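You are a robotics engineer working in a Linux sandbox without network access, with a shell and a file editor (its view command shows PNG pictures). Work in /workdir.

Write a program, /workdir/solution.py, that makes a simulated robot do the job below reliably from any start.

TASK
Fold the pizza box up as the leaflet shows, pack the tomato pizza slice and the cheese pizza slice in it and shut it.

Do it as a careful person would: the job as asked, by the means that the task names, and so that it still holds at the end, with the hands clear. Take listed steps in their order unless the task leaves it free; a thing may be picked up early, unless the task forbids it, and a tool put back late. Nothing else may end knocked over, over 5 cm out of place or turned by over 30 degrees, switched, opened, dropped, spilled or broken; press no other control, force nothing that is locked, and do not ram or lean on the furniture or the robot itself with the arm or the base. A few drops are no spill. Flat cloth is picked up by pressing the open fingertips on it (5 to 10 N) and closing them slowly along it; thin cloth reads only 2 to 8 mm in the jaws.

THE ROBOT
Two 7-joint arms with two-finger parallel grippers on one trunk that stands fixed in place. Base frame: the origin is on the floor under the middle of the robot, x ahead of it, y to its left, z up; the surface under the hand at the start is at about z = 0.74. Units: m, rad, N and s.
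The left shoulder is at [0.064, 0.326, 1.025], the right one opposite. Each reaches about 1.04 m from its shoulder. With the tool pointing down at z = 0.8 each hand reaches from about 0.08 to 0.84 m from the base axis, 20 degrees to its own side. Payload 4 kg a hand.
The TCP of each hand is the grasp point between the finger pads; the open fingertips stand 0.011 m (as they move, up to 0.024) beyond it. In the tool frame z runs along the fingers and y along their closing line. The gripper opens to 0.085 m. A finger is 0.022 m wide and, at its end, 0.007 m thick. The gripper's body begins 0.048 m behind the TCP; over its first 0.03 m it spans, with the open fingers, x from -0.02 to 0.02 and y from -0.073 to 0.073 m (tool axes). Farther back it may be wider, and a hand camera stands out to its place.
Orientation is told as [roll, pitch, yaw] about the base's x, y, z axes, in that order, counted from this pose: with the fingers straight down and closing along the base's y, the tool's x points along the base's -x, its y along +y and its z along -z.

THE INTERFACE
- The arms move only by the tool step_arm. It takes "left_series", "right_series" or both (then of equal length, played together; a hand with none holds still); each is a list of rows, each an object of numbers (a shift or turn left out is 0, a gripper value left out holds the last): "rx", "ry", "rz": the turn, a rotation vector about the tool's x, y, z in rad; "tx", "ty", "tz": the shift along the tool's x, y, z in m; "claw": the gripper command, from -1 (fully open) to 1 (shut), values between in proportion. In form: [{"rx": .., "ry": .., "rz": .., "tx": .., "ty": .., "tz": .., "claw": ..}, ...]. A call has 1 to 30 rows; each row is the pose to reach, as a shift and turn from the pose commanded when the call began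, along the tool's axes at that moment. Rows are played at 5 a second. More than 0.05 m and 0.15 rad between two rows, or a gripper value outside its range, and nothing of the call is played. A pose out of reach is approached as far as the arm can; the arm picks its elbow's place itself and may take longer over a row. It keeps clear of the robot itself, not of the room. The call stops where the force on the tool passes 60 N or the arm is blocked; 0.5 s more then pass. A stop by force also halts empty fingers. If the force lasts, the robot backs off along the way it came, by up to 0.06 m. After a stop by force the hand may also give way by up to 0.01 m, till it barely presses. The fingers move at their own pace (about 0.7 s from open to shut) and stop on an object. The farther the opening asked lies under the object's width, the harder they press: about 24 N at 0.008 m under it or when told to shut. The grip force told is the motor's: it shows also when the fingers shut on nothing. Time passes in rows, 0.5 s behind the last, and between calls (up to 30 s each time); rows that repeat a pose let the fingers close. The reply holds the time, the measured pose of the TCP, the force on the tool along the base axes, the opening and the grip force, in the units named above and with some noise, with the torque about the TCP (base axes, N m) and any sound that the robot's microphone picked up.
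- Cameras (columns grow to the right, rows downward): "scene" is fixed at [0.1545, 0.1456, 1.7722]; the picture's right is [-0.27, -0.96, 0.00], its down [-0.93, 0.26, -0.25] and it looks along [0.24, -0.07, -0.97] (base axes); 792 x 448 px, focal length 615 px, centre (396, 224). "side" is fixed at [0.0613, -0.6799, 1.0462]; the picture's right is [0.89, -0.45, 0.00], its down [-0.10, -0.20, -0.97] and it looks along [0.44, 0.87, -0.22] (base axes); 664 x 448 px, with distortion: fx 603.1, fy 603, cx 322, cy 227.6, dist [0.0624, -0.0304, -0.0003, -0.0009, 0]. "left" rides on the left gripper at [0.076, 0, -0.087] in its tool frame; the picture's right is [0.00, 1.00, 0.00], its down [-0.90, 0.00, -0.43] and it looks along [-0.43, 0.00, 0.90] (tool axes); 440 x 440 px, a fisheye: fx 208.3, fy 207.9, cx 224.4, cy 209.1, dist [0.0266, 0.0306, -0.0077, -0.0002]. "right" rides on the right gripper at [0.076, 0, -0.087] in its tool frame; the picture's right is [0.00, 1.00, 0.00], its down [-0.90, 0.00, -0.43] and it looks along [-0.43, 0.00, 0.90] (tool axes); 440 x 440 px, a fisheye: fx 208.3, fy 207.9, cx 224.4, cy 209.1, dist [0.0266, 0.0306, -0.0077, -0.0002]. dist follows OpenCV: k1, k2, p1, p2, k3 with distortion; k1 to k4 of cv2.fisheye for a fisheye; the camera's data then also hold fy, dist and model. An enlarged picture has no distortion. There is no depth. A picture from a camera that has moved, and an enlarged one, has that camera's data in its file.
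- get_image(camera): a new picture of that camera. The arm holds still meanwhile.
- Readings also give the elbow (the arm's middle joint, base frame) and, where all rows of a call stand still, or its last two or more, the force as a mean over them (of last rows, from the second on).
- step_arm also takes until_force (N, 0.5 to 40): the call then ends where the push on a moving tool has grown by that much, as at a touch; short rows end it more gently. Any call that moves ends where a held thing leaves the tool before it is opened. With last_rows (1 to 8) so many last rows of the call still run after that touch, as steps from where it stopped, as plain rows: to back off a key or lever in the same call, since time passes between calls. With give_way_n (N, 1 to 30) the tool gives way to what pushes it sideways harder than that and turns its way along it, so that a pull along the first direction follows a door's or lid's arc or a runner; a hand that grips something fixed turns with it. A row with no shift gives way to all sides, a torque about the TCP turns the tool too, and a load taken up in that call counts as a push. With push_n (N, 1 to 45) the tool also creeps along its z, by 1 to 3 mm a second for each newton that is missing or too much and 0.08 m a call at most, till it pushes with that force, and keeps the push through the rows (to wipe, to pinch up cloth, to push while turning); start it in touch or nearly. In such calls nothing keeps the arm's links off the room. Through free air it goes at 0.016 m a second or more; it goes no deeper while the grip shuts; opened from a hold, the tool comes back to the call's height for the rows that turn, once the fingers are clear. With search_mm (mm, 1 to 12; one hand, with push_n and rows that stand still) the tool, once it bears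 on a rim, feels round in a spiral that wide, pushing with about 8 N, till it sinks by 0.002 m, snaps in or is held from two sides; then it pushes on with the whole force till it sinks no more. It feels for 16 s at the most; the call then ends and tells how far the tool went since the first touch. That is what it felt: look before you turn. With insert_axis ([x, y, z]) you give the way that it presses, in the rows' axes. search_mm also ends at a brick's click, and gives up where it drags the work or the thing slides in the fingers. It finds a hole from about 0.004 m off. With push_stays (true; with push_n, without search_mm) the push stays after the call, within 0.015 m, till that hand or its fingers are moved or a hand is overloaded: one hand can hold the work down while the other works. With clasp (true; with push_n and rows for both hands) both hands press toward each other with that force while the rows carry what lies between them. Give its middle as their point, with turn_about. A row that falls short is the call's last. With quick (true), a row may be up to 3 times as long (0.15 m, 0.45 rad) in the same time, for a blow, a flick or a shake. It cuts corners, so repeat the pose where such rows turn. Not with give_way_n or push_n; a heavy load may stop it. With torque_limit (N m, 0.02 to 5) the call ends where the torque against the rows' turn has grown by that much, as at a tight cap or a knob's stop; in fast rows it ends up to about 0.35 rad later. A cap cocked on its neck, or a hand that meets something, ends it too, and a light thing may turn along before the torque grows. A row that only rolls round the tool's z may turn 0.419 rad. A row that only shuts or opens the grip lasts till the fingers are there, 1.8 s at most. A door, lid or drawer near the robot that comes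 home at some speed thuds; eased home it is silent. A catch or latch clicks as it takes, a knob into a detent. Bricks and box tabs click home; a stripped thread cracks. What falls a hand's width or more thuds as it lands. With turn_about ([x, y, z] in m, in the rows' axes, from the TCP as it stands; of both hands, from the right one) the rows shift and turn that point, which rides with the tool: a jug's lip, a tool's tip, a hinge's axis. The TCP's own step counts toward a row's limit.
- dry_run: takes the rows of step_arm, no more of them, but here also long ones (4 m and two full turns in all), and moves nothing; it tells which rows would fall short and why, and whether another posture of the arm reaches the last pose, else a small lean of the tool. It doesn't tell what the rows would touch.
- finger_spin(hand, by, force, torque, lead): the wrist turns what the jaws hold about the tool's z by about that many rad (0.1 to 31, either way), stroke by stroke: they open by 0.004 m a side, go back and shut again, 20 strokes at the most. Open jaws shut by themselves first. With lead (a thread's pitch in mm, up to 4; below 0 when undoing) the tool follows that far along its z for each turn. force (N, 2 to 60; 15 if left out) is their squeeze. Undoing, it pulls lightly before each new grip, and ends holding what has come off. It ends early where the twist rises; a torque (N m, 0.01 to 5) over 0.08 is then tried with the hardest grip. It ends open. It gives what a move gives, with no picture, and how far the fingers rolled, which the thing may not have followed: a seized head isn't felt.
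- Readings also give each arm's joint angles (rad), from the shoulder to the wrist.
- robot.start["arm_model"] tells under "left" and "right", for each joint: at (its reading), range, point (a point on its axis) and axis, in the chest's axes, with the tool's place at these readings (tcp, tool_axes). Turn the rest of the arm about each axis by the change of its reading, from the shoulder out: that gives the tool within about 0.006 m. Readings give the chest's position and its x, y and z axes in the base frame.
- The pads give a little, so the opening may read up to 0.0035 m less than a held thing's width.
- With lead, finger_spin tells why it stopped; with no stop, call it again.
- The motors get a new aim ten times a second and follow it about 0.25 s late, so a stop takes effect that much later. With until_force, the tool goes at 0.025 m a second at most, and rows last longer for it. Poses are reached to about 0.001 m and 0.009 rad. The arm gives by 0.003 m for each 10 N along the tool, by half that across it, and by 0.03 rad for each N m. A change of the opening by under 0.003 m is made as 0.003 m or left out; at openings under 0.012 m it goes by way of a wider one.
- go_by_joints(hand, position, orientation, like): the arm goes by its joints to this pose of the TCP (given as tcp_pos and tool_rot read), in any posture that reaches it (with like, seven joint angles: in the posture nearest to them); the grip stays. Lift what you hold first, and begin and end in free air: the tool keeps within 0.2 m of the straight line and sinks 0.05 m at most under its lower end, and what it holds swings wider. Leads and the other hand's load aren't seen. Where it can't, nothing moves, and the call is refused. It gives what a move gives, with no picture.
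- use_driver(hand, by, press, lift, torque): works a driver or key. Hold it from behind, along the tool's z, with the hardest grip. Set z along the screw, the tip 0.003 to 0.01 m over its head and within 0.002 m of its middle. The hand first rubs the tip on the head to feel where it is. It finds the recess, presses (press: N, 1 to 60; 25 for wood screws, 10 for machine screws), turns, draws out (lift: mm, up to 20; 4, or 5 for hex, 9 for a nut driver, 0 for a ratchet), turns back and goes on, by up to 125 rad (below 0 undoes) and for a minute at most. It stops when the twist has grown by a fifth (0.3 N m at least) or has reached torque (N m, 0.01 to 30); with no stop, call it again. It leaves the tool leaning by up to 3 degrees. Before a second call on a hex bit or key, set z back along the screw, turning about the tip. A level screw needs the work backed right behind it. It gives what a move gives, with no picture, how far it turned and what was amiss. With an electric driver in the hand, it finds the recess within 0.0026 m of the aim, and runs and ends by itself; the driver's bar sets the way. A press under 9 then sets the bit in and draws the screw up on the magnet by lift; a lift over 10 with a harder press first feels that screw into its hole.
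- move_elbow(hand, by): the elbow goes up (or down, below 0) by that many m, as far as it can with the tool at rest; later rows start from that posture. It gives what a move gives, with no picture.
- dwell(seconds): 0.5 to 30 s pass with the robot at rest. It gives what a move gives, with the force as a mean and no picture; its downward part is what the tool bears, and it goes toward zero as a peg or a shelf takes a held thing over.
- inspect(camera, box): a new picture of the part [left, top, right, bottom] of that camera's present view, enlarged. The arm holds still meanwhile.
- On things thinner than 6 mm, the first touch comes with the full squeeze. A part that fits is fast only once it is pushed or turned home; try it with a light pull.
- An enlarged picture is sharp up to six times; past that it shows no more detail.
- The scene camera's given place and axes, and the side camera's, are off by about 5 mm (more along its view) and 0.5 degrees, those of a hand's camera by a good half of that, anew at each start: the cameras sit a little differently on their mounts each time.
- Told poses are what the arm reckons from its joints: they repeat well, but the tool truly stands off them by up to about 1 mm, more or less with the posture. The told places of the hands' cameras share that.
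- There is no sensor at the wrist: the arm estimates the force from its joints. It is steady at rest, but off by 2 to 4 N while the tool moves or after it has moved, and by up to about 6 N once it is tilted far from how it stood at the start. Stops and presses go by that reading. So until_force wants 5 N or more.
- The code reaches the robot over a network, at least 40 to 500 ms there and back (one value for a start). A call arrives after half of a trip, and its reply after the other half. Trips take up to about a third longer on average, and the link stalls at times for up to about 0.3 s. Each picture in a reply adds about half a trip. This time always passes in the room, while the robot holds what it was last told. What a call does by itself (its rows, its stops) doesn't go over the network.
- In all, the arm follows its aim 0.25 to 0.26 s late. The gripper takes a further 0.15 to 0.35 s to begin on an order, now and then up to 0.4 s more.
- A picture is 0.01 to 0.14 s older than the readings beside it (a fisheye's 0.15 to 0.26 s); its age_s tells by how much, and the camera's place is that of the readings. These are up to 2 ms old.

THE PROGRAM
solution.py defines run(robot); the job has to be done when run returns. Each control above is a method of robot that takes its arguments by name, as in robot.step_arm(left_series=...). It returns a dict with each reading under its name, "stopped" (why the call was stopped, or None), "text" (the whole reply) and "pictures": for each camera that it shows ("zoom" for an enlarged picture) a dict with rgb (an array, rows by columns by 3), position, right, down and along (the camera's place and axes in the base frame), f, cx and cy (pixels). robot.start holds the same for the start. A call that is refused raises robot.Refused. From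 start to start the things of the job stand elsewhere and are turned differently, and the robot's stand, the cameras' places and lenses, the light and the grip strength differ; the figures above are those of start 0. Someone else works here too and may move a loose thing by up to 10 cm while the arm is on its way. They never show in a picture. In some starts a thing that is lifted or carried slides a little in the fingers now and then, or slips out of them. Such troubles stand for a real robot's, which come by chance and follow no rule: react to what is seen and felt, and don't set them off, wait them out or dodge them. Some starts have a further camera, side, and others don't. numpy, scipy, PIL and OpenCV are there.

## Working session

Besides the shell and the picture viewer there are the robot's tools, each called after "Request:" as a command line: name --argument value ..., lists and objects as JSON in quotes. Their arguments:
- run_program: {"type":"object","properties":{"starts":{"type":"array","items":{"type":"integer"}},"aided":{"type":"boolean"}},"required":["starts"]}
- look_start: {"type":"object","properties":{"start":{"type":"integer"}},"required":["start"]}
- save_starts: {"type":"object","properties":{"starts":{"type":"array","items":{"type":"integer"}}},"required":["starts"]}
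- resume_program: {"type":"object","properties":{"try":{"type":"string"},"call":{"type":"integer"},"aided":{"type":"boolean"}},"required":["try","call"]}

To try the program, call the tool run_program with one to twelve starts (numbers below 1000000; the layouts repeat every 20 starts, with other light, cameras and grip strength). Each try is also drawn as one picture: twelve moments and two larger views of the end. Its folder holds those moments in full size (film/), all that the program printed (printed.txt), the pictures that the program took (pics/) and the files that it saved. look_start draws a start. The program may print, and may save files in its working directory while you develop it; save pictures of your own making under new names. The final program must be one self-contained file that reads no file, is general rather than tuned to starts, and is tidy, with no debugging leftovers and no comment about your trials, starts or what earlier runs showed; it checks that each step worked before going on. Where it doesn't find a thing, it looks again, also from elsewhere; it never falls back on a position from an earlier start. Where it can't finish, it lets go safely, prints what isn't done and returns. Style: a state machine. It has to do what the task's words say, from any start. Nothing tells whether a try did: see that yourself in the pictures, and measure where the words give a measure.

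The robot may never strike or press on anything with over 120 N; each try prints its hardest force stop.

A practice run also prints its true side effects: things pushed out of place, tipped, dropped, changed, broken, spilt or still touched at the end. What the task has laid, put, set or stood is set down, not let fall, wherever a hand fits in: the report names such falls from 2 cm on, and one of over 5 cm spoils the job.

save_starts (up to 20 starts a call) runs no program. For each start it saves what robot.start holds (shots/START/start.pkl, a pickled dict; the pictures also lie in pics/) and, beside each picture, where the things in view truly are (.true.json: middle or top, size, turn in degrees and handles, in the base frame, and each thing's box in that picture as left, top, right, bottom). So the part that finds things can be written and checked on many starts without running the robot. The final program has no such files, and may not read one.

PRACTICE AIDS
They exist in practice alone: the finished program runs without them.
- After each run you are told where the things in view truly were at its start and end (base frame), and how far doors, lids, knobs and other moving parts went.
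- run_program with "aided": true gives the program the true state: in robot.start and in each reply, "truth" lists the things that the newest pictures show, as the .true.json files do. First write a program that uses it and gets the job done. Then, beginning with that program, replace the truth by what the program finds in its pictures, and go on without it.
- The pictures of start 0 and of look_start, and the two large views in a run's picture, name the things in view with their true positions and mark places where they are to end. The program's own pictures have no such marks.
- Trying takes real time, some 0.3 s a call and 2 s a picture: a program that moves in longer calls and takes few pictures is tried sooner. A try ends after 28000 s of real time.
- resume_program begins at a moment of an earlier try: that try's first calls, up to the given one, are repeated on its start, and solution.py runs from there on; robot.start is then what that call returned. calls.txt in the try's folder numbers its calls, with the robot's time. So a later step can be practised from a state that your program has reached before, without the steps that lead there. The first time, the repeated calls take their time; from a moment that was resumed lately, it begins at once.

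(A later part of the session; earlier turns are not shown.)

```bash
cd /workdir && cat p/2_sight.py
```

```text
# ---------------------------------------------------------------- the box

CARD = 3.0
Panel = namedtuple('Panel', 'parent outward hinge outline')


def across(half):
    """An outline made of a half and its mirror image."""
    return half + [(-x, y) for x, y in reversed(half)]


def blank():
    """The panels of the flat blank, parents first; each folds up about a crease at `hinge` along `outward`."""
    panels = {
        'base': Panel(None, None, 0, across([(81.5, -86.5), (81.5, 86.5)])),
        'front wall': Panel('base', -Y, 86.5, across([(82.7, -86.5), (82.7, -134.6)])),
        'wall top': Panel('front wall', -Y, 134.6, across([(82.7, -134.6), (82.7, -141.2)])),
        'inner wall': Panel('wall top', -Y, 141.2, across([(78.5, -141.2), (75.5, -186.7), (62, -186.7),
                                                            (60, -189.7), (30, -189.7), (28, -186.7)])),
        'back wall': Panel('base', Y, 86.5, across([(81.5, 86.5), (81.5, 134.6)])),
        'lid': Panel('back wall', Y, 134.6, across([(77.2, 134.6), (77.2, 298)])),
        'flap': Panel('lid', Y, 298, across([(72, 298), (60, 337.6)])),
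    }
    for name, sign in (('far', 1), ('near', -1)):
        def side(*corners):
            return [(sign * x, y) for x, y in corners]
        panels[f'{name} side'] = Panel('base', sign * X, 81.5, side(
            (81.5, -83.2), (129.5, -83.2), (129.5, 83.2), (81.5, 83.2)))
        panels[f'{name} front ear'] = Panel(f'{name} side', -Y, 83.2, side(
            (84.5, -83.2), (84.5, -142.6), (117.7, -142.6), (127.8, -122.6), (127.8, -83.2)))
        panels[f'{name} back ear'] = Panel(f'{name} side', Y, 83.2, side(
            (84.5, 83.2), (84.5, 139.1), (117.5, 139.1), (127.8, 118.3), (127.8, 83.2)))
        panels[f'{name} wing'] = Panel('lid', sign * X, 77.2, side(
            (77.2, 140), (99, 154), (117, 185), (117, 276.3), (77.2, 291.3)))
    return panels


PANELS = blank()
NAMES = list(PANELS)


def rim_samples(spacing=6.0):
    """Points round both faces of every panel, each with its panel's number and the direction of its edge."""
    samples = []
    for number, panel in enumerate(PANELS.values()):
        corners = np.array([(x, y, 0.0) for x, y in panel.outline])
        for start, end in zip(corners, np.roll(corners, -1, axis=0)):
            count = int(np.ceil(np.linalg.norm(end - start) / spacing))
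            for step in range(count):
                for face in (0, CARD):
                    point = start + (end - start) * step / count + Z * face
                    samples.append((number, point, unit(end - start), step > 0))
    return map(np.array, zip(*samples))


OWNER, RIM, TANGENT, OFF_CORNER = rim_samples()


class Box(Frame):
    """Where the box stands and how far each of its creases is folded."""

    def __init__(self, x, y, yaw, folds=None):
        super().__init__(x, y, yaw)
        self.pose = np.array([x, y, yaw], float)
        self.folds = {name: 0.0 for name in NAMES[1:]} | (folds or {})

    def folded(self, folds):
        return Box(*self.pose, self.folds | folds)

    def placements(self):
        """For each panel the turn and shift that take it from the flat blank to where it is in the room."""
        placed = {'base': (self.axes, self.origin)}
        for name, angle in self.folds.items():
            panel = PANELS[name]
            turn = spin(np.cross(panel.outward, Z), angle)
            crease = panel.outward * panel.hinge + Z * CARD / 2
            outer_turn, outer_shift = placed[panel.parent]
            placed[name] = outer_turn @ turn, outer_turn @ (crease - turn @ crease) + outer_shift
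        return [np.array(parts) for parts in zip(*placed.values())]

    def rim(self, nudge=0.0):
        turns, shifts = self.placements()
        return np.einsum('nij,nj->ni', turns[OWNER], RIM + TANGENT * nudge) + shifts[OWNER]


# ---------------------------------------------------------------- seeing

class View:
    """A picture and its camera; `mount` is the camera's shift and turn off its told place."""

    def __init__(self, picture, mount):
        self.picture, self.mount = picture, mount
        self.position = np.array(picture['position']) * 1000
        self.axes = np.column_stack([picture[key] for key in ('right', 'down', 'along')])
        self.rgb = cv2.GaussianBlur(np.asarray(picture['rgb'], np.float32), (0, 0), 0.7)

    def project(self, points):
        picture = self.picture
        local = ((points - self.position - self.mount[6:]) @ self.axes - self.mount[:3]) @ spin(self.mount[3:6], 1)
        flat = local[..., :2] / np.maximum(local[..., 2:], 1.0)
        if picture.get('model') == 'fisheye':
            radius = np.linalg.norm(flat, axis=-1, keepdims=True) + 1e-9
            angle = np.arctan(radius)
            flat = flat / radius * angle * np.polyval([*picture['dist'][::-1], 1], angle ** 2)
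        return flat * [picture['f'], picture.get('fy', picture['f'])] + [picture['cx'], picture['cy']]

    def colours(self, pixels):
        pixels = pixels.astype(np.float32)
        return cv2.remap(self.rgb, pixels[..., 0], pixels[..., 1], cv2.INTER_LINEAR)


def tan(rgb):
    """How yellow a colour is, whatever its brightness: about 0.2 for card and 0 for the table."""
    return (rgb[..., 1] - rgb[..., 2]) / (rgb[..., 1] + rgb[..., 2] + 10)


def outline(view, box, zoom=3):
    """The rim samples that lie on the box's outline in a view, their pixels and the outward normals there."""
    pixels = view.project(box.rim())
    height, width = view.rgb.shape[:2]
    mask = np.zeros((height * zoom, width * zoom), np.uint8)
    for number in range(len(NAMES)):
        bottom, top = (np.round(pixels[OWNER == number][face::2] * zoom).astype(np.int32) for face in (0, 1))
        for face in (bottom, top, np.vstack([bottom, bottom[:1], top[:1], top[::-1]])):
            cv2.fillPoly(mask, [face], 1)

    def covered(places):
        return ndimage.map_coordinates(mask, places.T[::-1] * zoom, order=0, cval=1) > 0

    along = view.project(box.rim(1.0)) - pixels
    length = np.linalg.norm(along, axis=1, keepdims=True) + 1e-9
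    normals = along[:, ::-1] * [1, -1] / length
    normals[covered(pixels + normals * 2)] *= -1
    free = OFF_CORNER & covered(pixels - normals * 2)
    for gap in (0.6, 2, 4):
        free &= ~covered(pixels + normals * gap)
    return np.flatnonzero(free), pixels[free], normals[free]


def card_edges(view, pixels, normals, reach):
    """How far along its normal each pixel is from where card ends, and whether such an edge was seen at all."""
    steps = np.arange(-reach - 2, reach + 2.1, 0.5)
    colours = view.colours(pixels[:, None] + normals[:, None] * steps[:, None])
    yellow, brightness = colours[..., 1] - colours[..., 2], colours[..., 1]
    drop = (yellow[:, 2:-6] - yellow[:, 6:-2]) / (brightness[:, :-8] + 10)
    clean = ((tan(colours[:, :-8]) > 0.09) & (tan(colours[:, 8:]) < 0.6 * tan(colours[:, :-8]))
             & (brightness[:, 8:] > 0.45 * brightness[:, :-8]))
    best = np.argmax(drop * clean * (1 - 0.4 * np.abs(steps[4:-4]) / reach), axis=1)
    near = np.clip(best[:, None] + np.arange(-3, 4), 0, drop.shape[1] - 1)
    weights = np.maximum(np.take_along_axis(yellow[:, 2:-6] - yellow[:, 6:-2], near, 1), 1e-3) ** 2
    rows = np.arange(len(best))
    return np.average(steps[4:-4][near], axis=1, weights=weights), clean[rows, best] & (drop[rows, best] > 0.07)


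def fit(box, views, slack=None, mounts=(), reaches=(14, 10, 7, 5, 3, 3)):
    """Fit the box's outline to the card's edges in the views.

    The folds named in `slack` may change by about so many degrees, and the given camera mounts are fitted too.
    Gives the box and the share of its outline that lies on an edge.
    """
    slack = slack or {}
    expected = np.concatenate([box.pose, [box.folds[name] for name in slack], *mounts])
    spread = np.concatenate([[50, 50, 20], list(slack.values()), np.tile([3, 3, 6, 0.3, 0.3, 0.3, 0.5, 0.5, 0.5], len(mounts))])

    def build(values):
        for mount, new in zip(mounts, values[3 + len(slack):].reshape(-1, 9)):
            mount[:] = new
        return Box(*values[:3], box.folds | dict(zip(slack, values[3:])))

    values = expected.copy()
    for reach in reaches:
        found, total = [], 0
        for view in views:
            samples, pixels, normals = outline(view, build(values))
            if len(samples):
                offsets, seen = card_edges(view, pixels, normals, reach)
                found.append((view, samples[seen], (pixels + normals * offsets[:, None])[seen], normals[seen]))
                total += len(samples)

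        def misses(values):
            rim = build(values).rim()
            return np.concatenate([np.sum((view.project(rim[samples]) - edges) * normals, axis=1)
                                   for view, samples, edges, normals in found] + [[]])

        first = misses(values)
        slopes = np.column_stack([(misses(values + step) - first) / 0.01 for step in np.eye(len(values)) * 0.01])
        change = np.zeros(len(values))
        for scale in np.linspace(reach / 2, reach / 5, 5):
            weighted = slopes.T / (1 + ((first + slopes @ change) / scale) ** 2) / 2
            change = -np.linalg.solve(weighted @ slopes + np.diag(spread ** -2.0),
                                      weighted @ first + (values - expected) / spread ** 2)
        values = values + change
    share = np.sum(np.abs(misses(values)) < 1.2) / max(total, 1)
    return build(values), share


def measure(box, views, guesses=()):
    """Fit the box as it is thought to be folded and as in each guess; gives the fit that suits the views best."""
    slack = {name: 25 if 'ear' in name.split() else 5 for name, angle in box.folds.items() if angle}
    slack |= {name: 25 for guess in guesses for name in guess}
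    return max((fit(box.folded(guess), views, slack) for guess in ({}, *guesses)), key=lambda pair: pair[1])


def ear_angle(views, box, name):
    """The angle at which an ear's free edges show best; a folded ear is darker than the card behind it."""
    own = (OWNER == NAMES.index(name)) & OFF_CORNER & (np.abs(RIM[:, 0]) > 90) & (np.abs(RIM[:, 1]) > 90)
    angles, contrasts = np.arange(-60, 130, 2), []
    for angle in angles:
        guess = box.folded({name: angle})
        edge, middle = guess.rim()[own], guess.rim()[OWNER == NAMES.index(name)].mean(axis=0)
        contrast = 0
        for view in views:
            pixels = view.project(edge)
            normals = (view.project(guess.rim(1.0)[own]) - pixels)[:, ::-1] * [1, -1]
            normals *= np.sign(np.sum(normals * (pixels - view.project(middle)), axis=1, keepdims=True))
            normals *= 2 / (np.linalg.norm(normals, axis=1, keepdims=True) + 1e-9)
            inner, outer = view.colours(np.stack([pixels - normals, pixels + normals]))
            step = np.log((outer[:, 2] + 10) / (inner[:, 2] + 10))
            contrast += np.mean(np.clip(step, -0.3, 0.3) * (tan(inner) > 0.1))
        contrasts.append(contrast)
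    return angles[np.argmax(contrasts)]


class Plan:
    """A level patch of the room as a view shows it, resampled on a square grid."""

    def __init__(self, view, low, high, cell, z=TABLE):
        self.view, self.low, self.cell, self.z = view, np.array(low, float), cell, z
        x, y = np.meshgrid(*(np.arange(a, b, cell) for a, b in zip(low, high)))
        self.rgb = view.colours(view.project(np.stack([x, y, np.full_like(x, z)], axis=-1)))

    def cells(self, points):
        """Where points appear on the grid, as columns and rows."""
        rays = points - self.view.position
        seen = self.view.position + rays * ((self.z - self.view.position[2]) / rays[..., 2:])
        return (seen[..., :2] - self.low) / self.cell

    def shadow(self, box):
        """The cells that the box covers."""
        mask = np.zeros(self.rgb.shape[:2], np.uint8)
        cells = np.round(self.cells(box.rim())).astype(np.int32)
        for number in range(len(NAMES)):
            cv2.fillConvexPoly(mask, cv2.convexHull(cells[OWNER == number]), 1)
        return mask


def ringed(mask, ring):
    """A pattern that takes the mean in a ring round a mask from the mean in the mask."""
    around = cv2.dilate(mask, cv2.getStructuringElement(cv2.MORPH_ELLIPSE, (2 * ring + 1,) * 2)) - mask
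    return (mask / mask.sum() - around / around.sum()).astype(np.float32)


def search_box(view, box):
    """Look all over the table for a box that is folded like the given one."""
    plan = Plan(view, (0, -500), (900, 900), 4.0)
    score = np.interp(tan(plan.rgb), [0.08, 0.14, 0.34, 0.42], [0, 1, 1, 0]).astype(np.float32)
    found = []
    for yaw in range(-60, 61, 4):
        pattern = ringed(plan.shadow(Box(*box.origin[:2], yaw, box.folds)), 4)
        left, top, width, height = cv2.boundingRect(np.uint8(pattern != 0))
        merits = cv2.matchTemplate(score, pattern[top:top + height, left:left + width], cv2.TM_CCORR)
        _, merit, _, place = cv2.minMaxLoc(merits)
        found.append((merit, Box(*(box.origin[:2] + np.subtract(place, (left, top)) * plan.cell), yaw, box.folds)))
    return max(found, key=lambda pair: pair[0])[1]


Slice = namedtuple('Slice', 'frame merit redness')
SLICE = np.array([52.0, 125.0, 18.0])
BOARD = 8.0


def match_slices(plan, score, least):
    """The places where a slice fits a score best and is bright in red and mottled, none overlapping a better one."""
    size = int(170 / plan.cell)
    corners = np.array([(1, 1, 0), (1, -1, 0), (-1, -1, 0), (-1, 1, 0)]) * SLICE / 2
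    matches = []
    for yaw in range(-110, 70, 3):
        mask = np.zeros((size, size), np.uint8)
        shape = (corners @ spin(Z, yaw).T)[:, :2] / plan.cell + (size - 1) / 2
        cv2.fillConvexPoly(mask, np.round(shape * 16).astype(np.int32), 1, shift=4)
        pattern = ringed(mask, int(8 / plan.cell))
        merits = cv2.matchTemplate(score.astype(np.float32), pattern, cv2.TM_CCORR)
        for row, column in np.argwhere((merits == ndimage.maximum_filter(merits, 15)) & (merits > least)):
            patch = plan.rgb[row:row + size, column:column + size] + 10
            red, green, blue = patch[ndimage.binary_erosion(mask, iterations=int(6 / plan.cell))].T
            if np.median(red) > 0.88 * np.median(patch[pattern < 0, 0]) and np.std(np.log(red / blue)) > 0.04:
                middle = plan.low + (np.array([column, row]) + (size - 1) / 2) * plan.cell
                redness = np.mean(np.log(red * blue / green ** 2))
                matches.append(Slice(Frame(*middle, yaw), merits[row, column], redness))
    slices = []
    for match in sorted(matches, key=lambda match: -match.merit):
        if all(np.any(np.abs(other.frame.local(match.frame.origin)) > SLICE * 0.8) for other in slices):
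            slices.append(match)
    return slices


def loose_slices(view, box, middle, reach, cell):
    """The slices that lie outside the box within reach of a place: they are warmer in colour than their ground."""
    plan = Plan(view, np.subtract(middle, reach), np.add(middle, reach), cell, TABLE + BOARD + SLICE[2] * 0.6)
    red, _, blue = np.moveaxis(plan.rgb + 10, -1, 0)
    warmth = np.log(red / blue)
    pale = np.percentile(warmth[red > np.percentile(red, 60)], 25)
    return match_slices(plan, np.interp(warmth - pale, [0.1, 0.3], [0, 1]) * (1 - plan.shadow(box)), 0.6)


def packed_slices(view, box):
    """The slices that lie in the tray: they are brighter than its floor."""
    plan = Plan(view, box.origin[:2] - 150, box.origin[:2] + 150, 1.5, TABLE + CARD + SLICE[2] * 0.8)
    slices = match_slices(plan, np.log(plan.rgb[..., 0] + 10), 0.3)
    return [found for found in slices if np.abs(box.local(found.frame.origin)[:2]).max() < 65]


class Room:
    """The free table round the box, as the overhead camera shows it."""

    def __init__(self, view, box):
        self.plan = plan = Plan(view, (100, -400), (800, 800), 2.0)
        own = cv2.dilate(plan.shadow(box), np.ones((7, 7), np.uint8)) > 0
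        shade = cv2.GaussianBlur(np.log(plan.rgb + 20), (0, 0), 1.0)
        edges = (np.hypot(*np.gradient(shade, axis=(0, 1))).max(axis=-1) > 0.018) & ~own
        labels = ndimage.label(edges)[0]
        taken = edges & (np.bincount(labels.ravel())[labels] > 40)

        # The table's near edge is the last place where it gets brighter all along its length.
        # Food lies on a white board, which can be lost in the glare of the table.
        food = ndimage.binary_opening((plan.rgb[..., 0] > 1.45 * plan.rgb[..., 2]) & ~own, iterations=8)
        rise = np.ma.masked_array(np.roll(shade, -3, 1) - np.roll(shade, 3, 1), np.dstack([own] * 3) | (plan.rgb == 0))
        brinks = np.ma.median(rise[:, :110, 2], axis=0).filled(0) > 0.25
        brink = max(np.flatnonzero(brinks).max(initial=0) - 3, 0)
        food[:, :brink + 10] = False
        taken |= ndimage.distance_transform_edt(~food) * plan.cell < 14
        taken[:, :brink] = True
        self.clearance = ndimage.distance_transform_edt(~taken) * plan.cell

    def crowding(self, poses, footprint, margin):
        """For each pose (x, y, yaw), how badly the points of a footprint crowd other things."""
        x, y, yaw = np.moveaxis(poses[..., None], -2, 0)
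        places = np.stack([y + sin(yaw) * footprint[:, 0] + cos(yaw) * footprint[:, 1] - self.plan.low[1],
                           x + cos(yaw) * footprint[:, 0] - sin(yaw) * footprint[:, 1] - self.plan.low[0]])
        gaps = ndimage.map_coordinates(self.clearance, places / self.plan.cell, order=1)
        return np.sum(np.maximum(1 - gaps / margin, 0) ** 2, axis=-1)

    def cost(self, pose, footprint, awkwardness):
        return self.crowding(pose, footprint, 14) + awkwardness(Frame(*pose))

    def best_place(self, footprint, awkwardness):
        """The pose at which a footprint has room and the arms reach well."""
        poses = np.stack(np.meshgrid(np.arange(370, 500, 5.0), np.arange(40, 280, 5.0), np.arange(-14, 15, 2.0)),
                         axis=-1).reshape(-1, 3)
        return min(poses, key=lambda pose: self.cost(pose, footprint, awkwardness))

    def best_way(self, start, goal, footprint):
        """Poses that take a footprint from a start to a goal with the least crowding."""
        swerves = np.stack(np.meshgrid(*[np.arange(-45, 46, 15.0)] * 2, np.arange(-9, 10, 4.5)), axis=-1).reshape(-1, 3)
        parts = np.linspace(0, 1, 13)[1:, None]
        ways = start + (goal - start) * parts + swerves[:, None] * 4 * parts * (1 - parts)
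        costs = self.crowding(ways, footprint, 10).sum(axis=1) + np.sum((swerves / [30, 30, 6]) ** 2, axis=1)
        return ways[np.argmin(costs)]


def footprint(*corners):
    """Points round a polygon."""
    corners = np.array(corners, float)
    return np.vstack([np.linspace(start, end, int(np.linalg.norm(end - start) / 8) + 1, endpoint=False)
                      for start, end in zip(corners, np.roll(corners, -1, axis=0))])
```

```bash
cd /workdir && cat p/3_job.py
```

```text
# ---------------------------------------------------------------- the job

LID_HALF = [(129, 120), (117, 185), (117, 277), (60, 338)]
BLANK = footprint(*across([(76, -190), (129, -135)] + LID_HALF))
TRAY = footprint(*across([(84, -88), (84, 140), (117, 185), (117, 277), (60, 338)]))

# The table that the card and the fingers need while the tray and then the lid are folded.
TRAY_WORK = footprint((20, -206), (76, -190), (129, -135), (166, -70), (166, 80), *LID_HALF, (-60, 338), (-117, 277),
                      (-117, 185), (-129, 120), (-152, 70), (-152, -80), (-129, -135), (-76, -190), (-20, -206))
LID_WORK = footprint((90, -116), (120, -80), (120, 170), (155, 185), (155, 285), (60, 338), (20, 357), (-20, 357),
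                     (-60, 338), (-117, 277), (-140, 230), (-140, 180), (-90, 130), (-90, -116))
LEFT_SHOULDER, RIGHT_SHOULDER = np.array([64, 326]), np.array([64, -326])


def tray_awkwardness(frame):
    """The left wrist must not come too near its shoulder at the near back ear."""
    cramped = max(252 - np.linalg.norm(frame.world((-106, 119, 0))[:2] - LEFT_SHOULDER), 0)
    return (cramped / 4) ** 2 + np.sum((np.r_[frame.origin[:2] - (425, 160), frame.yaw] / (70, 90, 14)) ** 2)


def lid_awkwardness(frame):
    """The right wrist must reach the near wing."""
    stretched = max(np.linalg.norm(frame.world((-130, 205, 0))[:2] - RIGHT_SHOULDER) - 690, 0)
    return (stretched / 10) ** 2 + np.sum((np.r_[frame.origin[:2] - (415, 115), frame.yaw] / (70, 90, 14)) ** 2)


LEFT_UP, RIGHT_UP = tool(90), tool(-90)
POSTURES = {'left': (-1.65, 0.65, -1.55, 1.75, -2.5, -1.4, 1.55), 'right': (-1.2, 0.55, -1.55, 1.75, -2.6, -1.4, 1.1)}
FRONT = ('front wall', 'wall top', 'inner wall')
FINGER_END = 9.5
GRASP = 7.0


class Job:
    """The robot, what it knows of the box, and the things it can do to it."""

    def __init__(self, robot):
        self.rig = Rig(robot)
        self.left, self.right = self.rig.hands
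        self.mounts = {camera: np.zeros(9) for camera in ('left', 'right', 'scene')}
        self.box = Box(420, 150, 0)
        self.views = []
        self.overhead = None
        self.calibrated = False

    # ------------------------------------------------------------ looking

    def view(self, camera):
        return View(self.rig.robot.get_image(camera=camera)['pictures'][camera], self.mounts[camera])

    def rise(self, height):
        """Both hands go straight up till their fingertips are at least so high."""
        self.rig.move({hand: [shifted(hand.aim, Z * max(TABLE + height + 24 - hand.aim.point[2], 0))]
                       for hand in self.rig.hands})

    def park(self, by_joints=False):
        """Move both arms out of the overhead camera's view; by the joints, they also take up their working postures."""
        aims = {self.left: ROBOT.tips((340, 560, 320), LEFT_UP, 85), self.right: ROBOT.tips((380, -400, 320), RIGHT_UP, 85)}
        self.rise(320)
        if by_joints:
            for hand, aim in aims.items():
                self.rig.swing(hand, aim, POSTURES[hand.name])
        self.rig.move({hand: [aim] for hand, aim in aims.items()}, rest=1)

    def survey(self, by_joints=False):
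        """Find the box anew with the overhead camera."""
        self.park(by_joints)
        self.overhead = self.view('scene')
        self.box, _ = fit(search_box(self.overhead, self.box), [self.overhead], reaches=(8, 5, 3, 3))

    def hover(self):
        """Both hands go to where their cameras see all of the box."""
        frame = Frame(max(self.box.pose[0], 410), self.box.pose[1], np.clip(self.box.yaw, -14, 14))
        self.rise(200)
        self.rig.move({self.left: [frame.tips((0, 155 if self.box.folds['back wall'] else 100, 200), LEFT_UP, 85)],
                       self.right: [frame.tips((0, -100, 200), RIGHT_UP, 85)]}, rest=1)

    def look(self, guesses=()):
        """Measure the box from above; if it is not where it was, search for it from overhead."""
        for _ in range(3):
            self.hover()
            self.views = [self.view('left'), self.view('right')]
            box, share = measure(self.box, self.views, guesses)
            if share > 0.62:
                self.box = box
                return
            self.survey()
        raise Trouble('the box cannot be made out')

    def glance(self, hand):
        """Make sure from close by that the box still is where it was measured."""
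        box, share = measure(self.box, [self.view(hand.name)])
        if share < 0.3 or np.abs(box.pose - self.box.pose).max() > 8:
            raise Trouble('the box has been moved')

    def calibrate(self):
        """Learn how the cameras sit on their mounts from views of the flat blank with the hands turned."""
        self.survey(by_joints=True)
        frame = Frame(*np.clip(self.box.pose[:2], (410, 100), (440, 160)), 0)
        views = [self.overhead]
        for left, right in (((0, 260, 90), (0, 0, -90)), ((60, 130, 180), (-60, -130, 0)), ((0, 30, 90), (0, -170, -90)),
                            ((-30, 130, 0), (60, -130, 180)), ((0, 100, 90), (0, -100, -90))):
            self.rig.move({hand: [frame.tips((x, y, 200), tool(camera), 85)]
                           for hand, (x, y, camera) in ((self.left, left), (self.right, right))}, rest=1)
            views += [self.view('left'), self.view('right')]
        self.box, share = fit(self.box, views, mounts=list(self.mounts.values()))
        self.calibrated = share > 0.75
        if not self.calibrated:
            for mount in self.mounts.values():
                mount[:] = 0

    # ------------------------------------------------------------ holding and moving the box

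    def press(self, hand, aim, force):
        """Lower fingertips that stand just over their aim till they press on it with about that force."""
        free = hand.read('wrist_force')[2]
        trial = force / 3
        hand.go(shifted(aim, -Z * trial), step=5, rest=2)
        felt = abs(hand.read('wrist_force')[2] - free)
        hand.go(shifted(aim, -Z * trial * np.clip(force / max(felt, 1), 1, 2)), step=5)

    def hold(self, hand, x, y, axes, opening=0, force=30):
        """Press a flat part of the box down on the table."""
        hand.go(self.box.tips((x, y, 75), axes, opening), rest=1)
        self.glance(hand)
        if hand.go(self.box.tips((x, y, 10), axes, opening), until_force=12):
            raise Trouble('something is in the way of the holding hand')
        self.press(hand, self.box.tips((x, y, CARD), axes, opening), force)

    def blank_has_room(self):
        room = Room(self.overhead, self.box)
        best = room.best_place(TRAY_WORK, tray_awkwardness)
        return room.cost(self.box.pose, TRAY_WORK, tray_awkwardness) < room.cost(best, TRAY_WORK, tray_awkwardness) + 1.5

    def drag_blank(self):
        """Slide the flat blank with both hands to where there is room to fold it."""
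        room = Room(self.overhead, self.box)
        frames = [Frame(*pose) for pose in room.best_way(self.box.pose, room.best_place(TRAY_WORK, tray_awkwardness), BLANK)]
        spots = {self.left: (40, 200, LEFT_UP), self.right: (0, -65, RIGHT_UP)}
        self.rig.move({hand: [self.box.tips((x, y, 130), axes, 0)] for hand, (x, y, axes) in spots.items()})
        for hand, spot in spots.items():
            self.hold(hand, *spot, force=12)
        self.rig.move({hand: [self.box.transfer(hand.aim, frame) for frame in frames] for hand in spots},
                      step=12, turn=3, rest=2)
        self.rig.move({hand: [shifted(hand.aim, hand.give * (1, 1, 0) + Z * 15)] for hand in spots}, step=8)
        self.box = Box(*frames[-1].origin[:2], frames[-1].yaw)
        self.survey()

    # ------------------------------------------------------------ folding

    def fold_up(self, hand, camera, name, lift_at, push_at, angle, lean_y=0):
        """Fold a flat panel by the inner face of one finger: lift its edge off the table, then push it over.

        `lift_at` and `push_at` are places along the crease; the panel is pushed to `angle` and then springs back.
        """
        panel = PANELS[name]
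        out, along = panel.outward, np.abs(np.cross(panel.outward, Z))
        width = max(np.array(panel.outline) @ out[:2]) - panel.hinge

        def finger(place, reach, z, lean=0):
            axes = tool(camera, 6 * out[0], 6 * out[1] + lean)
            return self.box.pad(along * place + out * (panel.hinge + reach) + Z * z, axes, 50, out)

        def arc(turn, radius=None):
            radius = radius or width - 8 - min(turn, 90) / 30
            return finger(push_at, radius * cos(turn) + 1.5 * sin(turn),
                          radius * sin(turn) + (3 if turn > 120 else 1.8), lean_y)

        begin = max(self.box.folds[name] - 35, 0)
        if self.box.folds[name] < 25:
            hand.go(finger(lift_at, width + 6, 75))
            self.lift_edge(hand, lambda reach, z: finger(lift_at, reach, z), width, out, 48)
        else:
            hand.go(shifted(arc(begin, width + 6), Z * 70))
        hand.go(shifted(arc(begin, width + 6), Z * 11))
        hand.go(arc(begin, width + 5), arc(begin), step=5)
        hand.go(*map(arc, np.linspace(begin + 7, angle, 28)), rest=2)
        self.rig.dwell(12)
        hand.go(*map(arc, np.linspace(angle, min(85, angle - 40), 6)[1:]), finger(push_at, 12, 75, lean_y))

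    def lift_edge(self, hand, finger, width, out, angle, *onward):
        """Wedge a finger against the edge of a flat panel and lever it up; a raised panel pushes the finger back."""
        for _ in range(3):
            hand.go(finger(width + 6, 8))
            hand.go(finger(width + 5, -1.8), finger(width - 14.5, -1.8), step=4)
            hand.go(*[finger((width - 13.5) * cos(turn), (width - 3) * sin(turn) - 2) for turn in range(4, angle + 1, 4)],
                    *onward, rest=2)
            pushed_back = hand.give @ self.box.axes @ out
            hand.go(finger(width + 6, width * sin(angle) + 2))
            if pushed_back > 3:
                return
        raise Trouble('the edge of a panel did not come off the table')

    def fold_side(self, side):
        sign = 1 if side == 'far' else -1
        hand, holder = self.rig.hands[::sign]
        self.rig.move({hand: [self.box.tips((sign * 110, sign * 100, 130), tool(sign * 90), 50)],
                       holder: [self.box.tips((sign * -40, sign * -50, 130), tool(sign * -90), 0)]})
        self.hold(holder, sign * -40, sign * -50, tool(sign * -90))
        self.fold_up(hand, sign * 90, f'{side} side', sign * -50, sign * 60, 165)
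        self.box = self.box.folded({f'{side} side': 90, f'{side} front ear': -30, f'{side} back ear': -30})

    def open_ears(self, end):
        """The sides whose ear at this end is not folded in."""
        ears = {side: f'{side} {end} ear' for side in ('near', 'far')}
        return [side for side, ear in ears.items() if min(self.box.folds[ear], ear_angle(self.views, self.box, ear)) < 70]

    def fold_ears(self, end):
        sign, sides = 1 if end == 'back' else -1, self.open_ears(end)
        hand, holder = self.rig.hands[::sign]
        self.rig.move({hand: [self.box.tips((0, sign * 120, 130), tool(sign * 90), 55)],
                       holder: [self.box.tips((0, sign * -59, 130), tool(sign * -90), 60)]})
        self.hold(holder, 0, sign * -59, tool(sign * -90), 60, force=22)
        for side in sides:
            self.fold_ear(hand, 1 if side == 'far' else -1, sign)
            self.box = self.box.folded({f'{side} {end} ear': 87})

    def fold_ear(self, hand, sign_x, sign_y, pinch=28):
        """Sweep an ear round its corner, then pinch it toward its side wall so that it stays there."""
        def finger(inward, beyond, z, opening, lean=0):
            point = (sign_x * (81.5 - inward), sign_y * (94.2 + beyond), z)
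            return self.box.pad(point, tool(sign_y * 90, lean * sign_x), opening, sign_x * X)

        hand.go(finger(-32, 25, 75, 55, 4))
        hand.go(finger(-32, 25, 8, 55, 4), step=20)
        hand.go(*[finger(*place, 8, 45, 4) for place in ((-10, 25), (25, 25), (38, 15), (42, -2))], step=8, rest=1)
        hand.go(finger(42, 38, 8, 45, 4), finger(42, 38, 68, 45, 4), finger(-10, 45, 68, 45), finger(-10, 45, 15, 45),
                step=20)
        hand.go(finger(-10, -8, 15, 45), finger(-1, -9, 15, 40), finger(-1, -36, 15, 40), step=8)
        hand.go(*[finger(-1, -36, 15, opening) for opening in np.linspace(40, pinch, 4)], rest=4)
        self.rig.dwell(8)
        hand.go(finger(-1, -36, 15, 40), rest=2)
        hand.go(finger(-1, -9, 15, 40), finger(-6, 12, 15, 44), finger(-6, 12, 75, 44), step=12)

    def raise_front(self):
        """Lift the flat front panels off the table and stand them up."""
        def finger(reach, z):
            return self.box.pad((0, -86.5 - reach, z), tool(180, 0, -6), 50, -Y)

        hand = self.right
        hand.go(finger(106, 75))
        self.lift_edge(hand, lambda reach, z: finger(52 + reach, z), 48.5, -Y, 36, finger(77, 28), finger(74, 31))
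        hand.go(finger(106, 12), finger(105, 1), finger(93, 1), step=5)
        hand.go(*[finger(90 * cos(turn), 90 * sin(turn) - 12) for turn in np.linspace(12, 58, 16)],
                *[finger(79 * cos(turn), 79 * sin(turn) + 1.5) for turn in np.linspace(58, 104, 16)])

    def inner_finger(self, y, z, opening=50):
        """The right hand astride the front wall, placed by the finger that is inside the tray."""
        return self.box.pad((-30, y, z), tool(180, -8), opening, Y)

    def roll_front(self, over):
        """Roll the inner wall over the ears, come down past its lower edge and pinch that toward the front wall."""
        hand, finger = self.right, self.inner_finger
        hand.go(finger(-130, 115), finger(-180, 115), finger(-180, over[0][1]), step=20)
        hand.go(*[finger(*place) for place in (*over, (-50, 48), (-52, 36, 42))], step=6)
        hand.go(finger(-54, 24, 36), finger(-54, 0, 36), step=4, rest=1)
        for place in ((-55, 5, 35), (-61, 5, 28), (-69, 5, 20), (-83.2, 5, 0)):
            hand.go(finger(*place), step=4, rest=3)

    def seat_tabs(self):
        """Press the inner wall's tabs down into their slots while the right hand keeps it against the front wall."""
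        def top(y, z):
            return self.box.tips((55, y, z), tool(0, 15), 0)

        left, right = self.left, self.right
        right.go(self.inner_finger(-75.5, 5, 12.5), rest=4)
        left.go(shifted(left.aim, Z * 20), shifted(left.aim, Z * 115), top(-40, 100), top(-81, 80))
        left.go(top(-81, 56), step=10)
        left.go(top(-79, 48), top(-77, 42), top(-76, 36), step=3, rest=1)
        right.go(self.inner_finger(-83.2, 5, 0), rest=4)
        left.go(top(-76, 30), step=3, rest=1)
        left.go(top(-80, 100), step=10)

    def press_front(self):
        """Press the top of the front wall down flat."""
        def top(y, z):
            return self.box.tips((0, y, z), tool(0), 0)

        self.left.go(shifted(self.left.aim, Z * max(top(0, 100).point[2] - self.left.aim.point[2], 0)))
        self.left.go(top(-82, 100), top(-82, 80))
        self.left.go(top(-82, 56), step=10)
        self.left.go(top(-81, 48), top(-80, 43), top(-80, 33), step=3, rest=2)
        self.left.go(top(-82, 100), step=10)
        self.left.go(self.box.tips((30, 100, 160), tool(0), 0))

    def fold_front(self):
        left, right, box = self.left, self.right, self.box
        self.rig.clicks = 0
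        self.rig.move({right: [box.tips((0, -160, 130), tool(180), 50)], left: [box.tips((0, 68, 130), tool(0, 0, 12), 0)]})
        self.hold(left, 0, 68, tool(0, 0, 12), force=32)
        if box.folds['front wall'] < 30:
            self.raise_front()
            self.roll_front([(-135, 78), (-100, 88), (-72, 88), (-57, 76), (-51, 62)])
        else:
            self.roll_front([(-135, 59), (-70, 60), (-54, 56)])
        if self.rig.clicks < 2:
            self.seat_tabs()
        right.go(self.inner_finger(-68, 6, 30), rest=4)
        right.go(self.inner_finger(-58, 20, 50), self.inner_finger(-58, 90), self.inner_finger(-100, 115), step=15)
        right.go(box.tips((-100, -150, 130), tool(180), 50))
        self.box = box.folded(dict.fromkeys(FRONT, 90))
        if self.rig.clicks >= 2 or True:
            self.press_front()

    def fold_back(self):
        """Take the tray by its front wall, slide it to where the lid has room and tip it over its back crease."""
        hand, grasp, crease = self.left, np.array([40, -83.2, 18]), 86.5 * Y

        def tipped(frame, turn, opening=0, lift=0):
            tilt = spin(X, -turn)
            return frame.tips(crease + tilt @ (grasp - crease) + Z * lift, tilt @ tool(0), opening)

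        self.park()
        room = Room(self.view('scene'), self.box)
        way = room.best_way(self.box.pose, room.best_place(LID_WORK, lid_awkwardness), TRAY)
        hand.go(tipped(self.box, 0, 35, 180))
        hand.go(tipped(self.box, 0, 35, 55), rest=1)
        self.glance(hand)
        if hand.go(tipped(self.box, 0, 35), until_force=12):
            raise Trouble('the fingers missed the front wall')
        hand.grip(0)
        hand.go(*[tipped(Frame(*pose), 0) for pose in way], step=15, turn=3, carrying=True)
        self.box = box = Box(*way[-1], self.box.folds)
        hand.go(*[tipped(box, turn) for turn in np.linspace(5, 85, 15)], rest=3, carrying=True)
        self.rig.dwell(10)
        hand.go(*[tipped(box, turn) for turn in np.linspace(85, 0, 15)[1:]], rest=1, carrying=True)
        hand.grip(35)
        hand.go(tipped(box, 0, 35, 80), box.tips((40, 60, 200), tool(45), 35))
        self.box = box.folded({'back wall': 30})

    def hold_lid(self, hand, x, y, axes):
        """Press the sprung lid flat on the table; gives the way by which to let it up again."""
        def on_lid(turn):
            return self.box.tips((x, 86.5 + (y - 86.5) * cos(turn), CARD + (y - 86.5) * sin(turn)), axes, 0)

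        way = [on_lid(turn) for turn in np.linspace(55, 3, 14)]
        hand.go(shifted(way[0], Z * (hand.aim.point[2] - way[0].point[2])), way[0], rest=1)
        self.glance(hand)
        hand.go(*way)
        self.press(hand, on_lid(0), 30)
        return [on_lid(0), *way[::-1]]

    def fold_lid_panel(self, name):
        """Fold a wing or the flap while the other hand holds the lid down."""
        left, right, box = self.left, self.right, self.box
        hand, holder, wait, spot, stroke = {
            'far wing': (left, right, (140, 260, 90), (-50, 205, tool(-90, 0, -15)), (90, name, 205, 264, 170)),
            'near wing': (right, left, (-130, 60, -90), (32, 235, tool(90, 0, 18)), (-90, name, 208, 200, 170, -14)),
            'flap': (left, right, (0, 345, 0), (0, 170, tool(-90, 0, -15)), (0, name, 0, 0, 112)),
        }[name]
        aside = box.tips((*wait[:2], 220), tool(wait[2]), 50)
        if holder is left:
            left.go(box.tips((32, 200, 210), LEFT_UP, 0))
        hand.go(aside)
        way_up = self.hold_lid(holder, *spot)
        self.fold_up(hand, *stroke)
        hand.go(shifted(hand.aim, Z * 50), aside)
        holder.go(*way_up)
        self.rise(200)
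        self.box = box.folded({name: 60 if name == 'flap' else 95})
        if holder is right:
            right.go(box.tips((0, -100, 200), RIGHT_UP, 85))

    # ------------------------------------------------------------ packing

    def packed(self):
        return packed_slices(self.views[1], self.box)

    def find_slice(self, wanted):
        """Look for the slices that are still wanted, from overhead and then from over the table; tomato comes first."""
        self.park()
        slices = loose_slices(self.view('scene'), self.box, (470, -30), 330, 3.0)
        for x, y in ((420, -100), (520, -100), (420, -220)):
            if not slices:
                self.right.go(ROBOT.tips((x, y, 220), RIGHT_UP, 85), rest=1)
                slices = loose_slices(self.view('right'), self.box, (x, y), 260, 2.0)
        if not slices:
            raise Trouble('no slice is to be seen')
        return max(slices[:wanted], key=lambda found: found.redness).frame

    def hover_over_slice(self, frame):
        """Bring the open right hand right over a slice, following it if it has been moved."""
        self.right.go(frame.tips((0, 0, 200), RIGHT_UP, 85))
        for height in (130, 70, 70, 70):
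            self.right.go(frame.tips((0, 0, height), RIGHT_UP, 85), rest=2)
            slices = loose_slices(self.view('right'), self.box, frame.origin[:2], 190, 1.5)
            if not slices:
                break
            aimed, frame = frame, min((found.frame for found in slices),
                                      key=lambda other: np.linalg.norm(other.origin - frame.origin))
            if np.linalg.norm(aimed.origin - frame.origin) < 12 and abs(aimed.yaw - frame.yaw) < 20 and height == 70:
                return frame
        raise Trouble('the slice is no longer where it was seen')

    def grasp_slice(self, frame):
        """Take a slice across its width, well above its bottom and gently enough not to dent it."""
        hand = self.right
        hand.go(frame.tips((0, 0, 40), RIGHT_UP, 70), rest=1)
        if hand.go(frame.tips((0, 0, BOARD + GRASP), RIGHT_UP, 70), until_force=7, step=4):
            raise Trouble('a finger came down on something beside the slice')
        for opening in (56, 50, 47, 44):
            hand.go(frame.tips((0, 0, BOARD + GRASP), RIGHT_UP, opening), rest=4)
            if hand.read('gripper_force') > 1.6:
                return
        raise Trouble('the fingers found no slice between them')

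    def pack_slice(self):
        hand, packed = self.right, self.packed()
        x = -35 if packed and self.box.local(packed[0].frame.origin)[0] > 0 else 35
        frame = self.hover_over_slice(self.find_slice(2 - len(packed)))
        self.left.go(self.box.tips((0, 155, 200), LEFT_UP, 85))
        self.grasp_slice(frame)

        def over_tray(z, opening=hand.aim.opening):
            return self.box.tips((x, 2, z), RIGHT_UP, opening)

        hand.go(shifted(hand.aim, Z * (78 - BOARD - GRASP)), step=15, carrying=True)
        hand.go(over_tray(78), step=20, rest=1, carrying=True)
        self.glance(self.left)
        hand.go(over_tray(25), step=12, carrying=True)
        hand.go(over_tray(CARD + GRASP + 0.5), step=4, rest=2, carrying=True)
        hand.go(over_tray(CARD + GRASP + 0.5, 55), rest=4)
        hand.go(over_tray(80, 55), step=15)

    # ------------------------------------------------------------ shutting

    def fingers(self, point, axes):
        """The half open fingers with the middle of their rounded ends at a point."""
        return self.box.tips(point + axes[:, 2] * FINGER_END, axes, 40)

    def behind_lid(self, elevation, reach=145, gap=0):
        """The left fingers against the lid's outside when it has swung so far; a low lid is pushed by its edge."""
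        axes = tool(90, 0, np.interp(elevation, [95, 140], [25, 0]))
        wall = min(90, 0.9 * elevation + 3)
        hinge = np.array([0, 86.5 + 48.1 * cos(wall), 1.5 + 48.1 * sin(wall)])
        along, outward = spin(X, elevation) @ Y, spin(X, elevation) @ -Z
        if elevation < 65:
            return self.fingers(hinge + along * 163 + outward * 1.5 + axes @ (11, 0, 16) + Y * gap, axes)
        return self.fingers(hinge + along * reach + outward * (1.5 + FINGER_END), axes)

    def shut(self):
        """Swing the lid over with the left hand while the right one steadies the box and then tucks the flap in."""
        left, right, box = self.left, self.right, self.box
        steadying, tucking = tool(-90, 0, -40), tool(-90, 0, -15)
        start = self.behind_lid(20, gap=20)
        self.rig.move({left: [shifted(start, Z * 120)], right: [self.fingers((0, -110, 120), steadying)]})
        right.go(self.fingers((0, -84, 70), steadying), rest=1)
        self.glance(right)
        self.press(right, self.fingers((0, -83, 51 + FINGER_END), steadying), 15)
        left.go(start)
        left.go(*map(self.behind_lid, np.linspace(20, 130, 30)))
        left.go(*map(self.behind_lid, np.linspace(131, 142, 12), np.linspace(137, 50, 12)))
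        right.go(self.fingers((0, -83, 68), steadying), step=5)
        right.go(self.fingers((0, -130, 80), tucking))
        left.go(*[self.behind_lid(elevation, 50) for elevation in np.linspace(145, 159, 6)], rest=2)
        right.go(*[self.fingers((0, y, z), tucking) for y, z in ((-112, 72), (-100, 68), (-90, 64), (-82, 63))], step=5)
        for elevation, y in ((162, -82.5), (165, -83.5), (168, -85), (171, -87)):
            self.rig.move({left: [self.behind_lid(elevation, 50)], right: [self.fingers((0, y, 63), tucking)]}, rest=2)
        right.go(self.fingers((0, -125, 70), tucking), step=10)
        left.go(self.behind_lid(182, 50), step=2, rest=2)
        self.rig.move({left: [box.tips((0, 38, 110), LEFT_UP, 40)], right: [box.tips((0, -200, 150), RIGHT_UP, 85)]})
        left.go(box.tips((0, -50, 110), LEFT_UP, 40), box.tips((0, -50, 70), LEFT_UP, 40))
        left.go(box.tips((0, -50, 50.5), LEFT_UP, 40), step=3, rest=2)
        self.rig.dwell(10)
        left.go(box.tips((0, -50, 130), LEFT_UP, 40), step=10)
        self.box = box.folded(dict.fromkeys(('back wall', 'lid', 'flap', 'far wing', 'near wing'), 90))

    def let_go(self):
        """Open the fingers a little, so that they hold nothing, and lift the hands clear."""
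        self.rig.move({hand: [Aim(hand.point, hand.axes, min(hand.opening + 12, 85))] for hand in self.rig.hands}, rest=4)
        self.rise(200)
```

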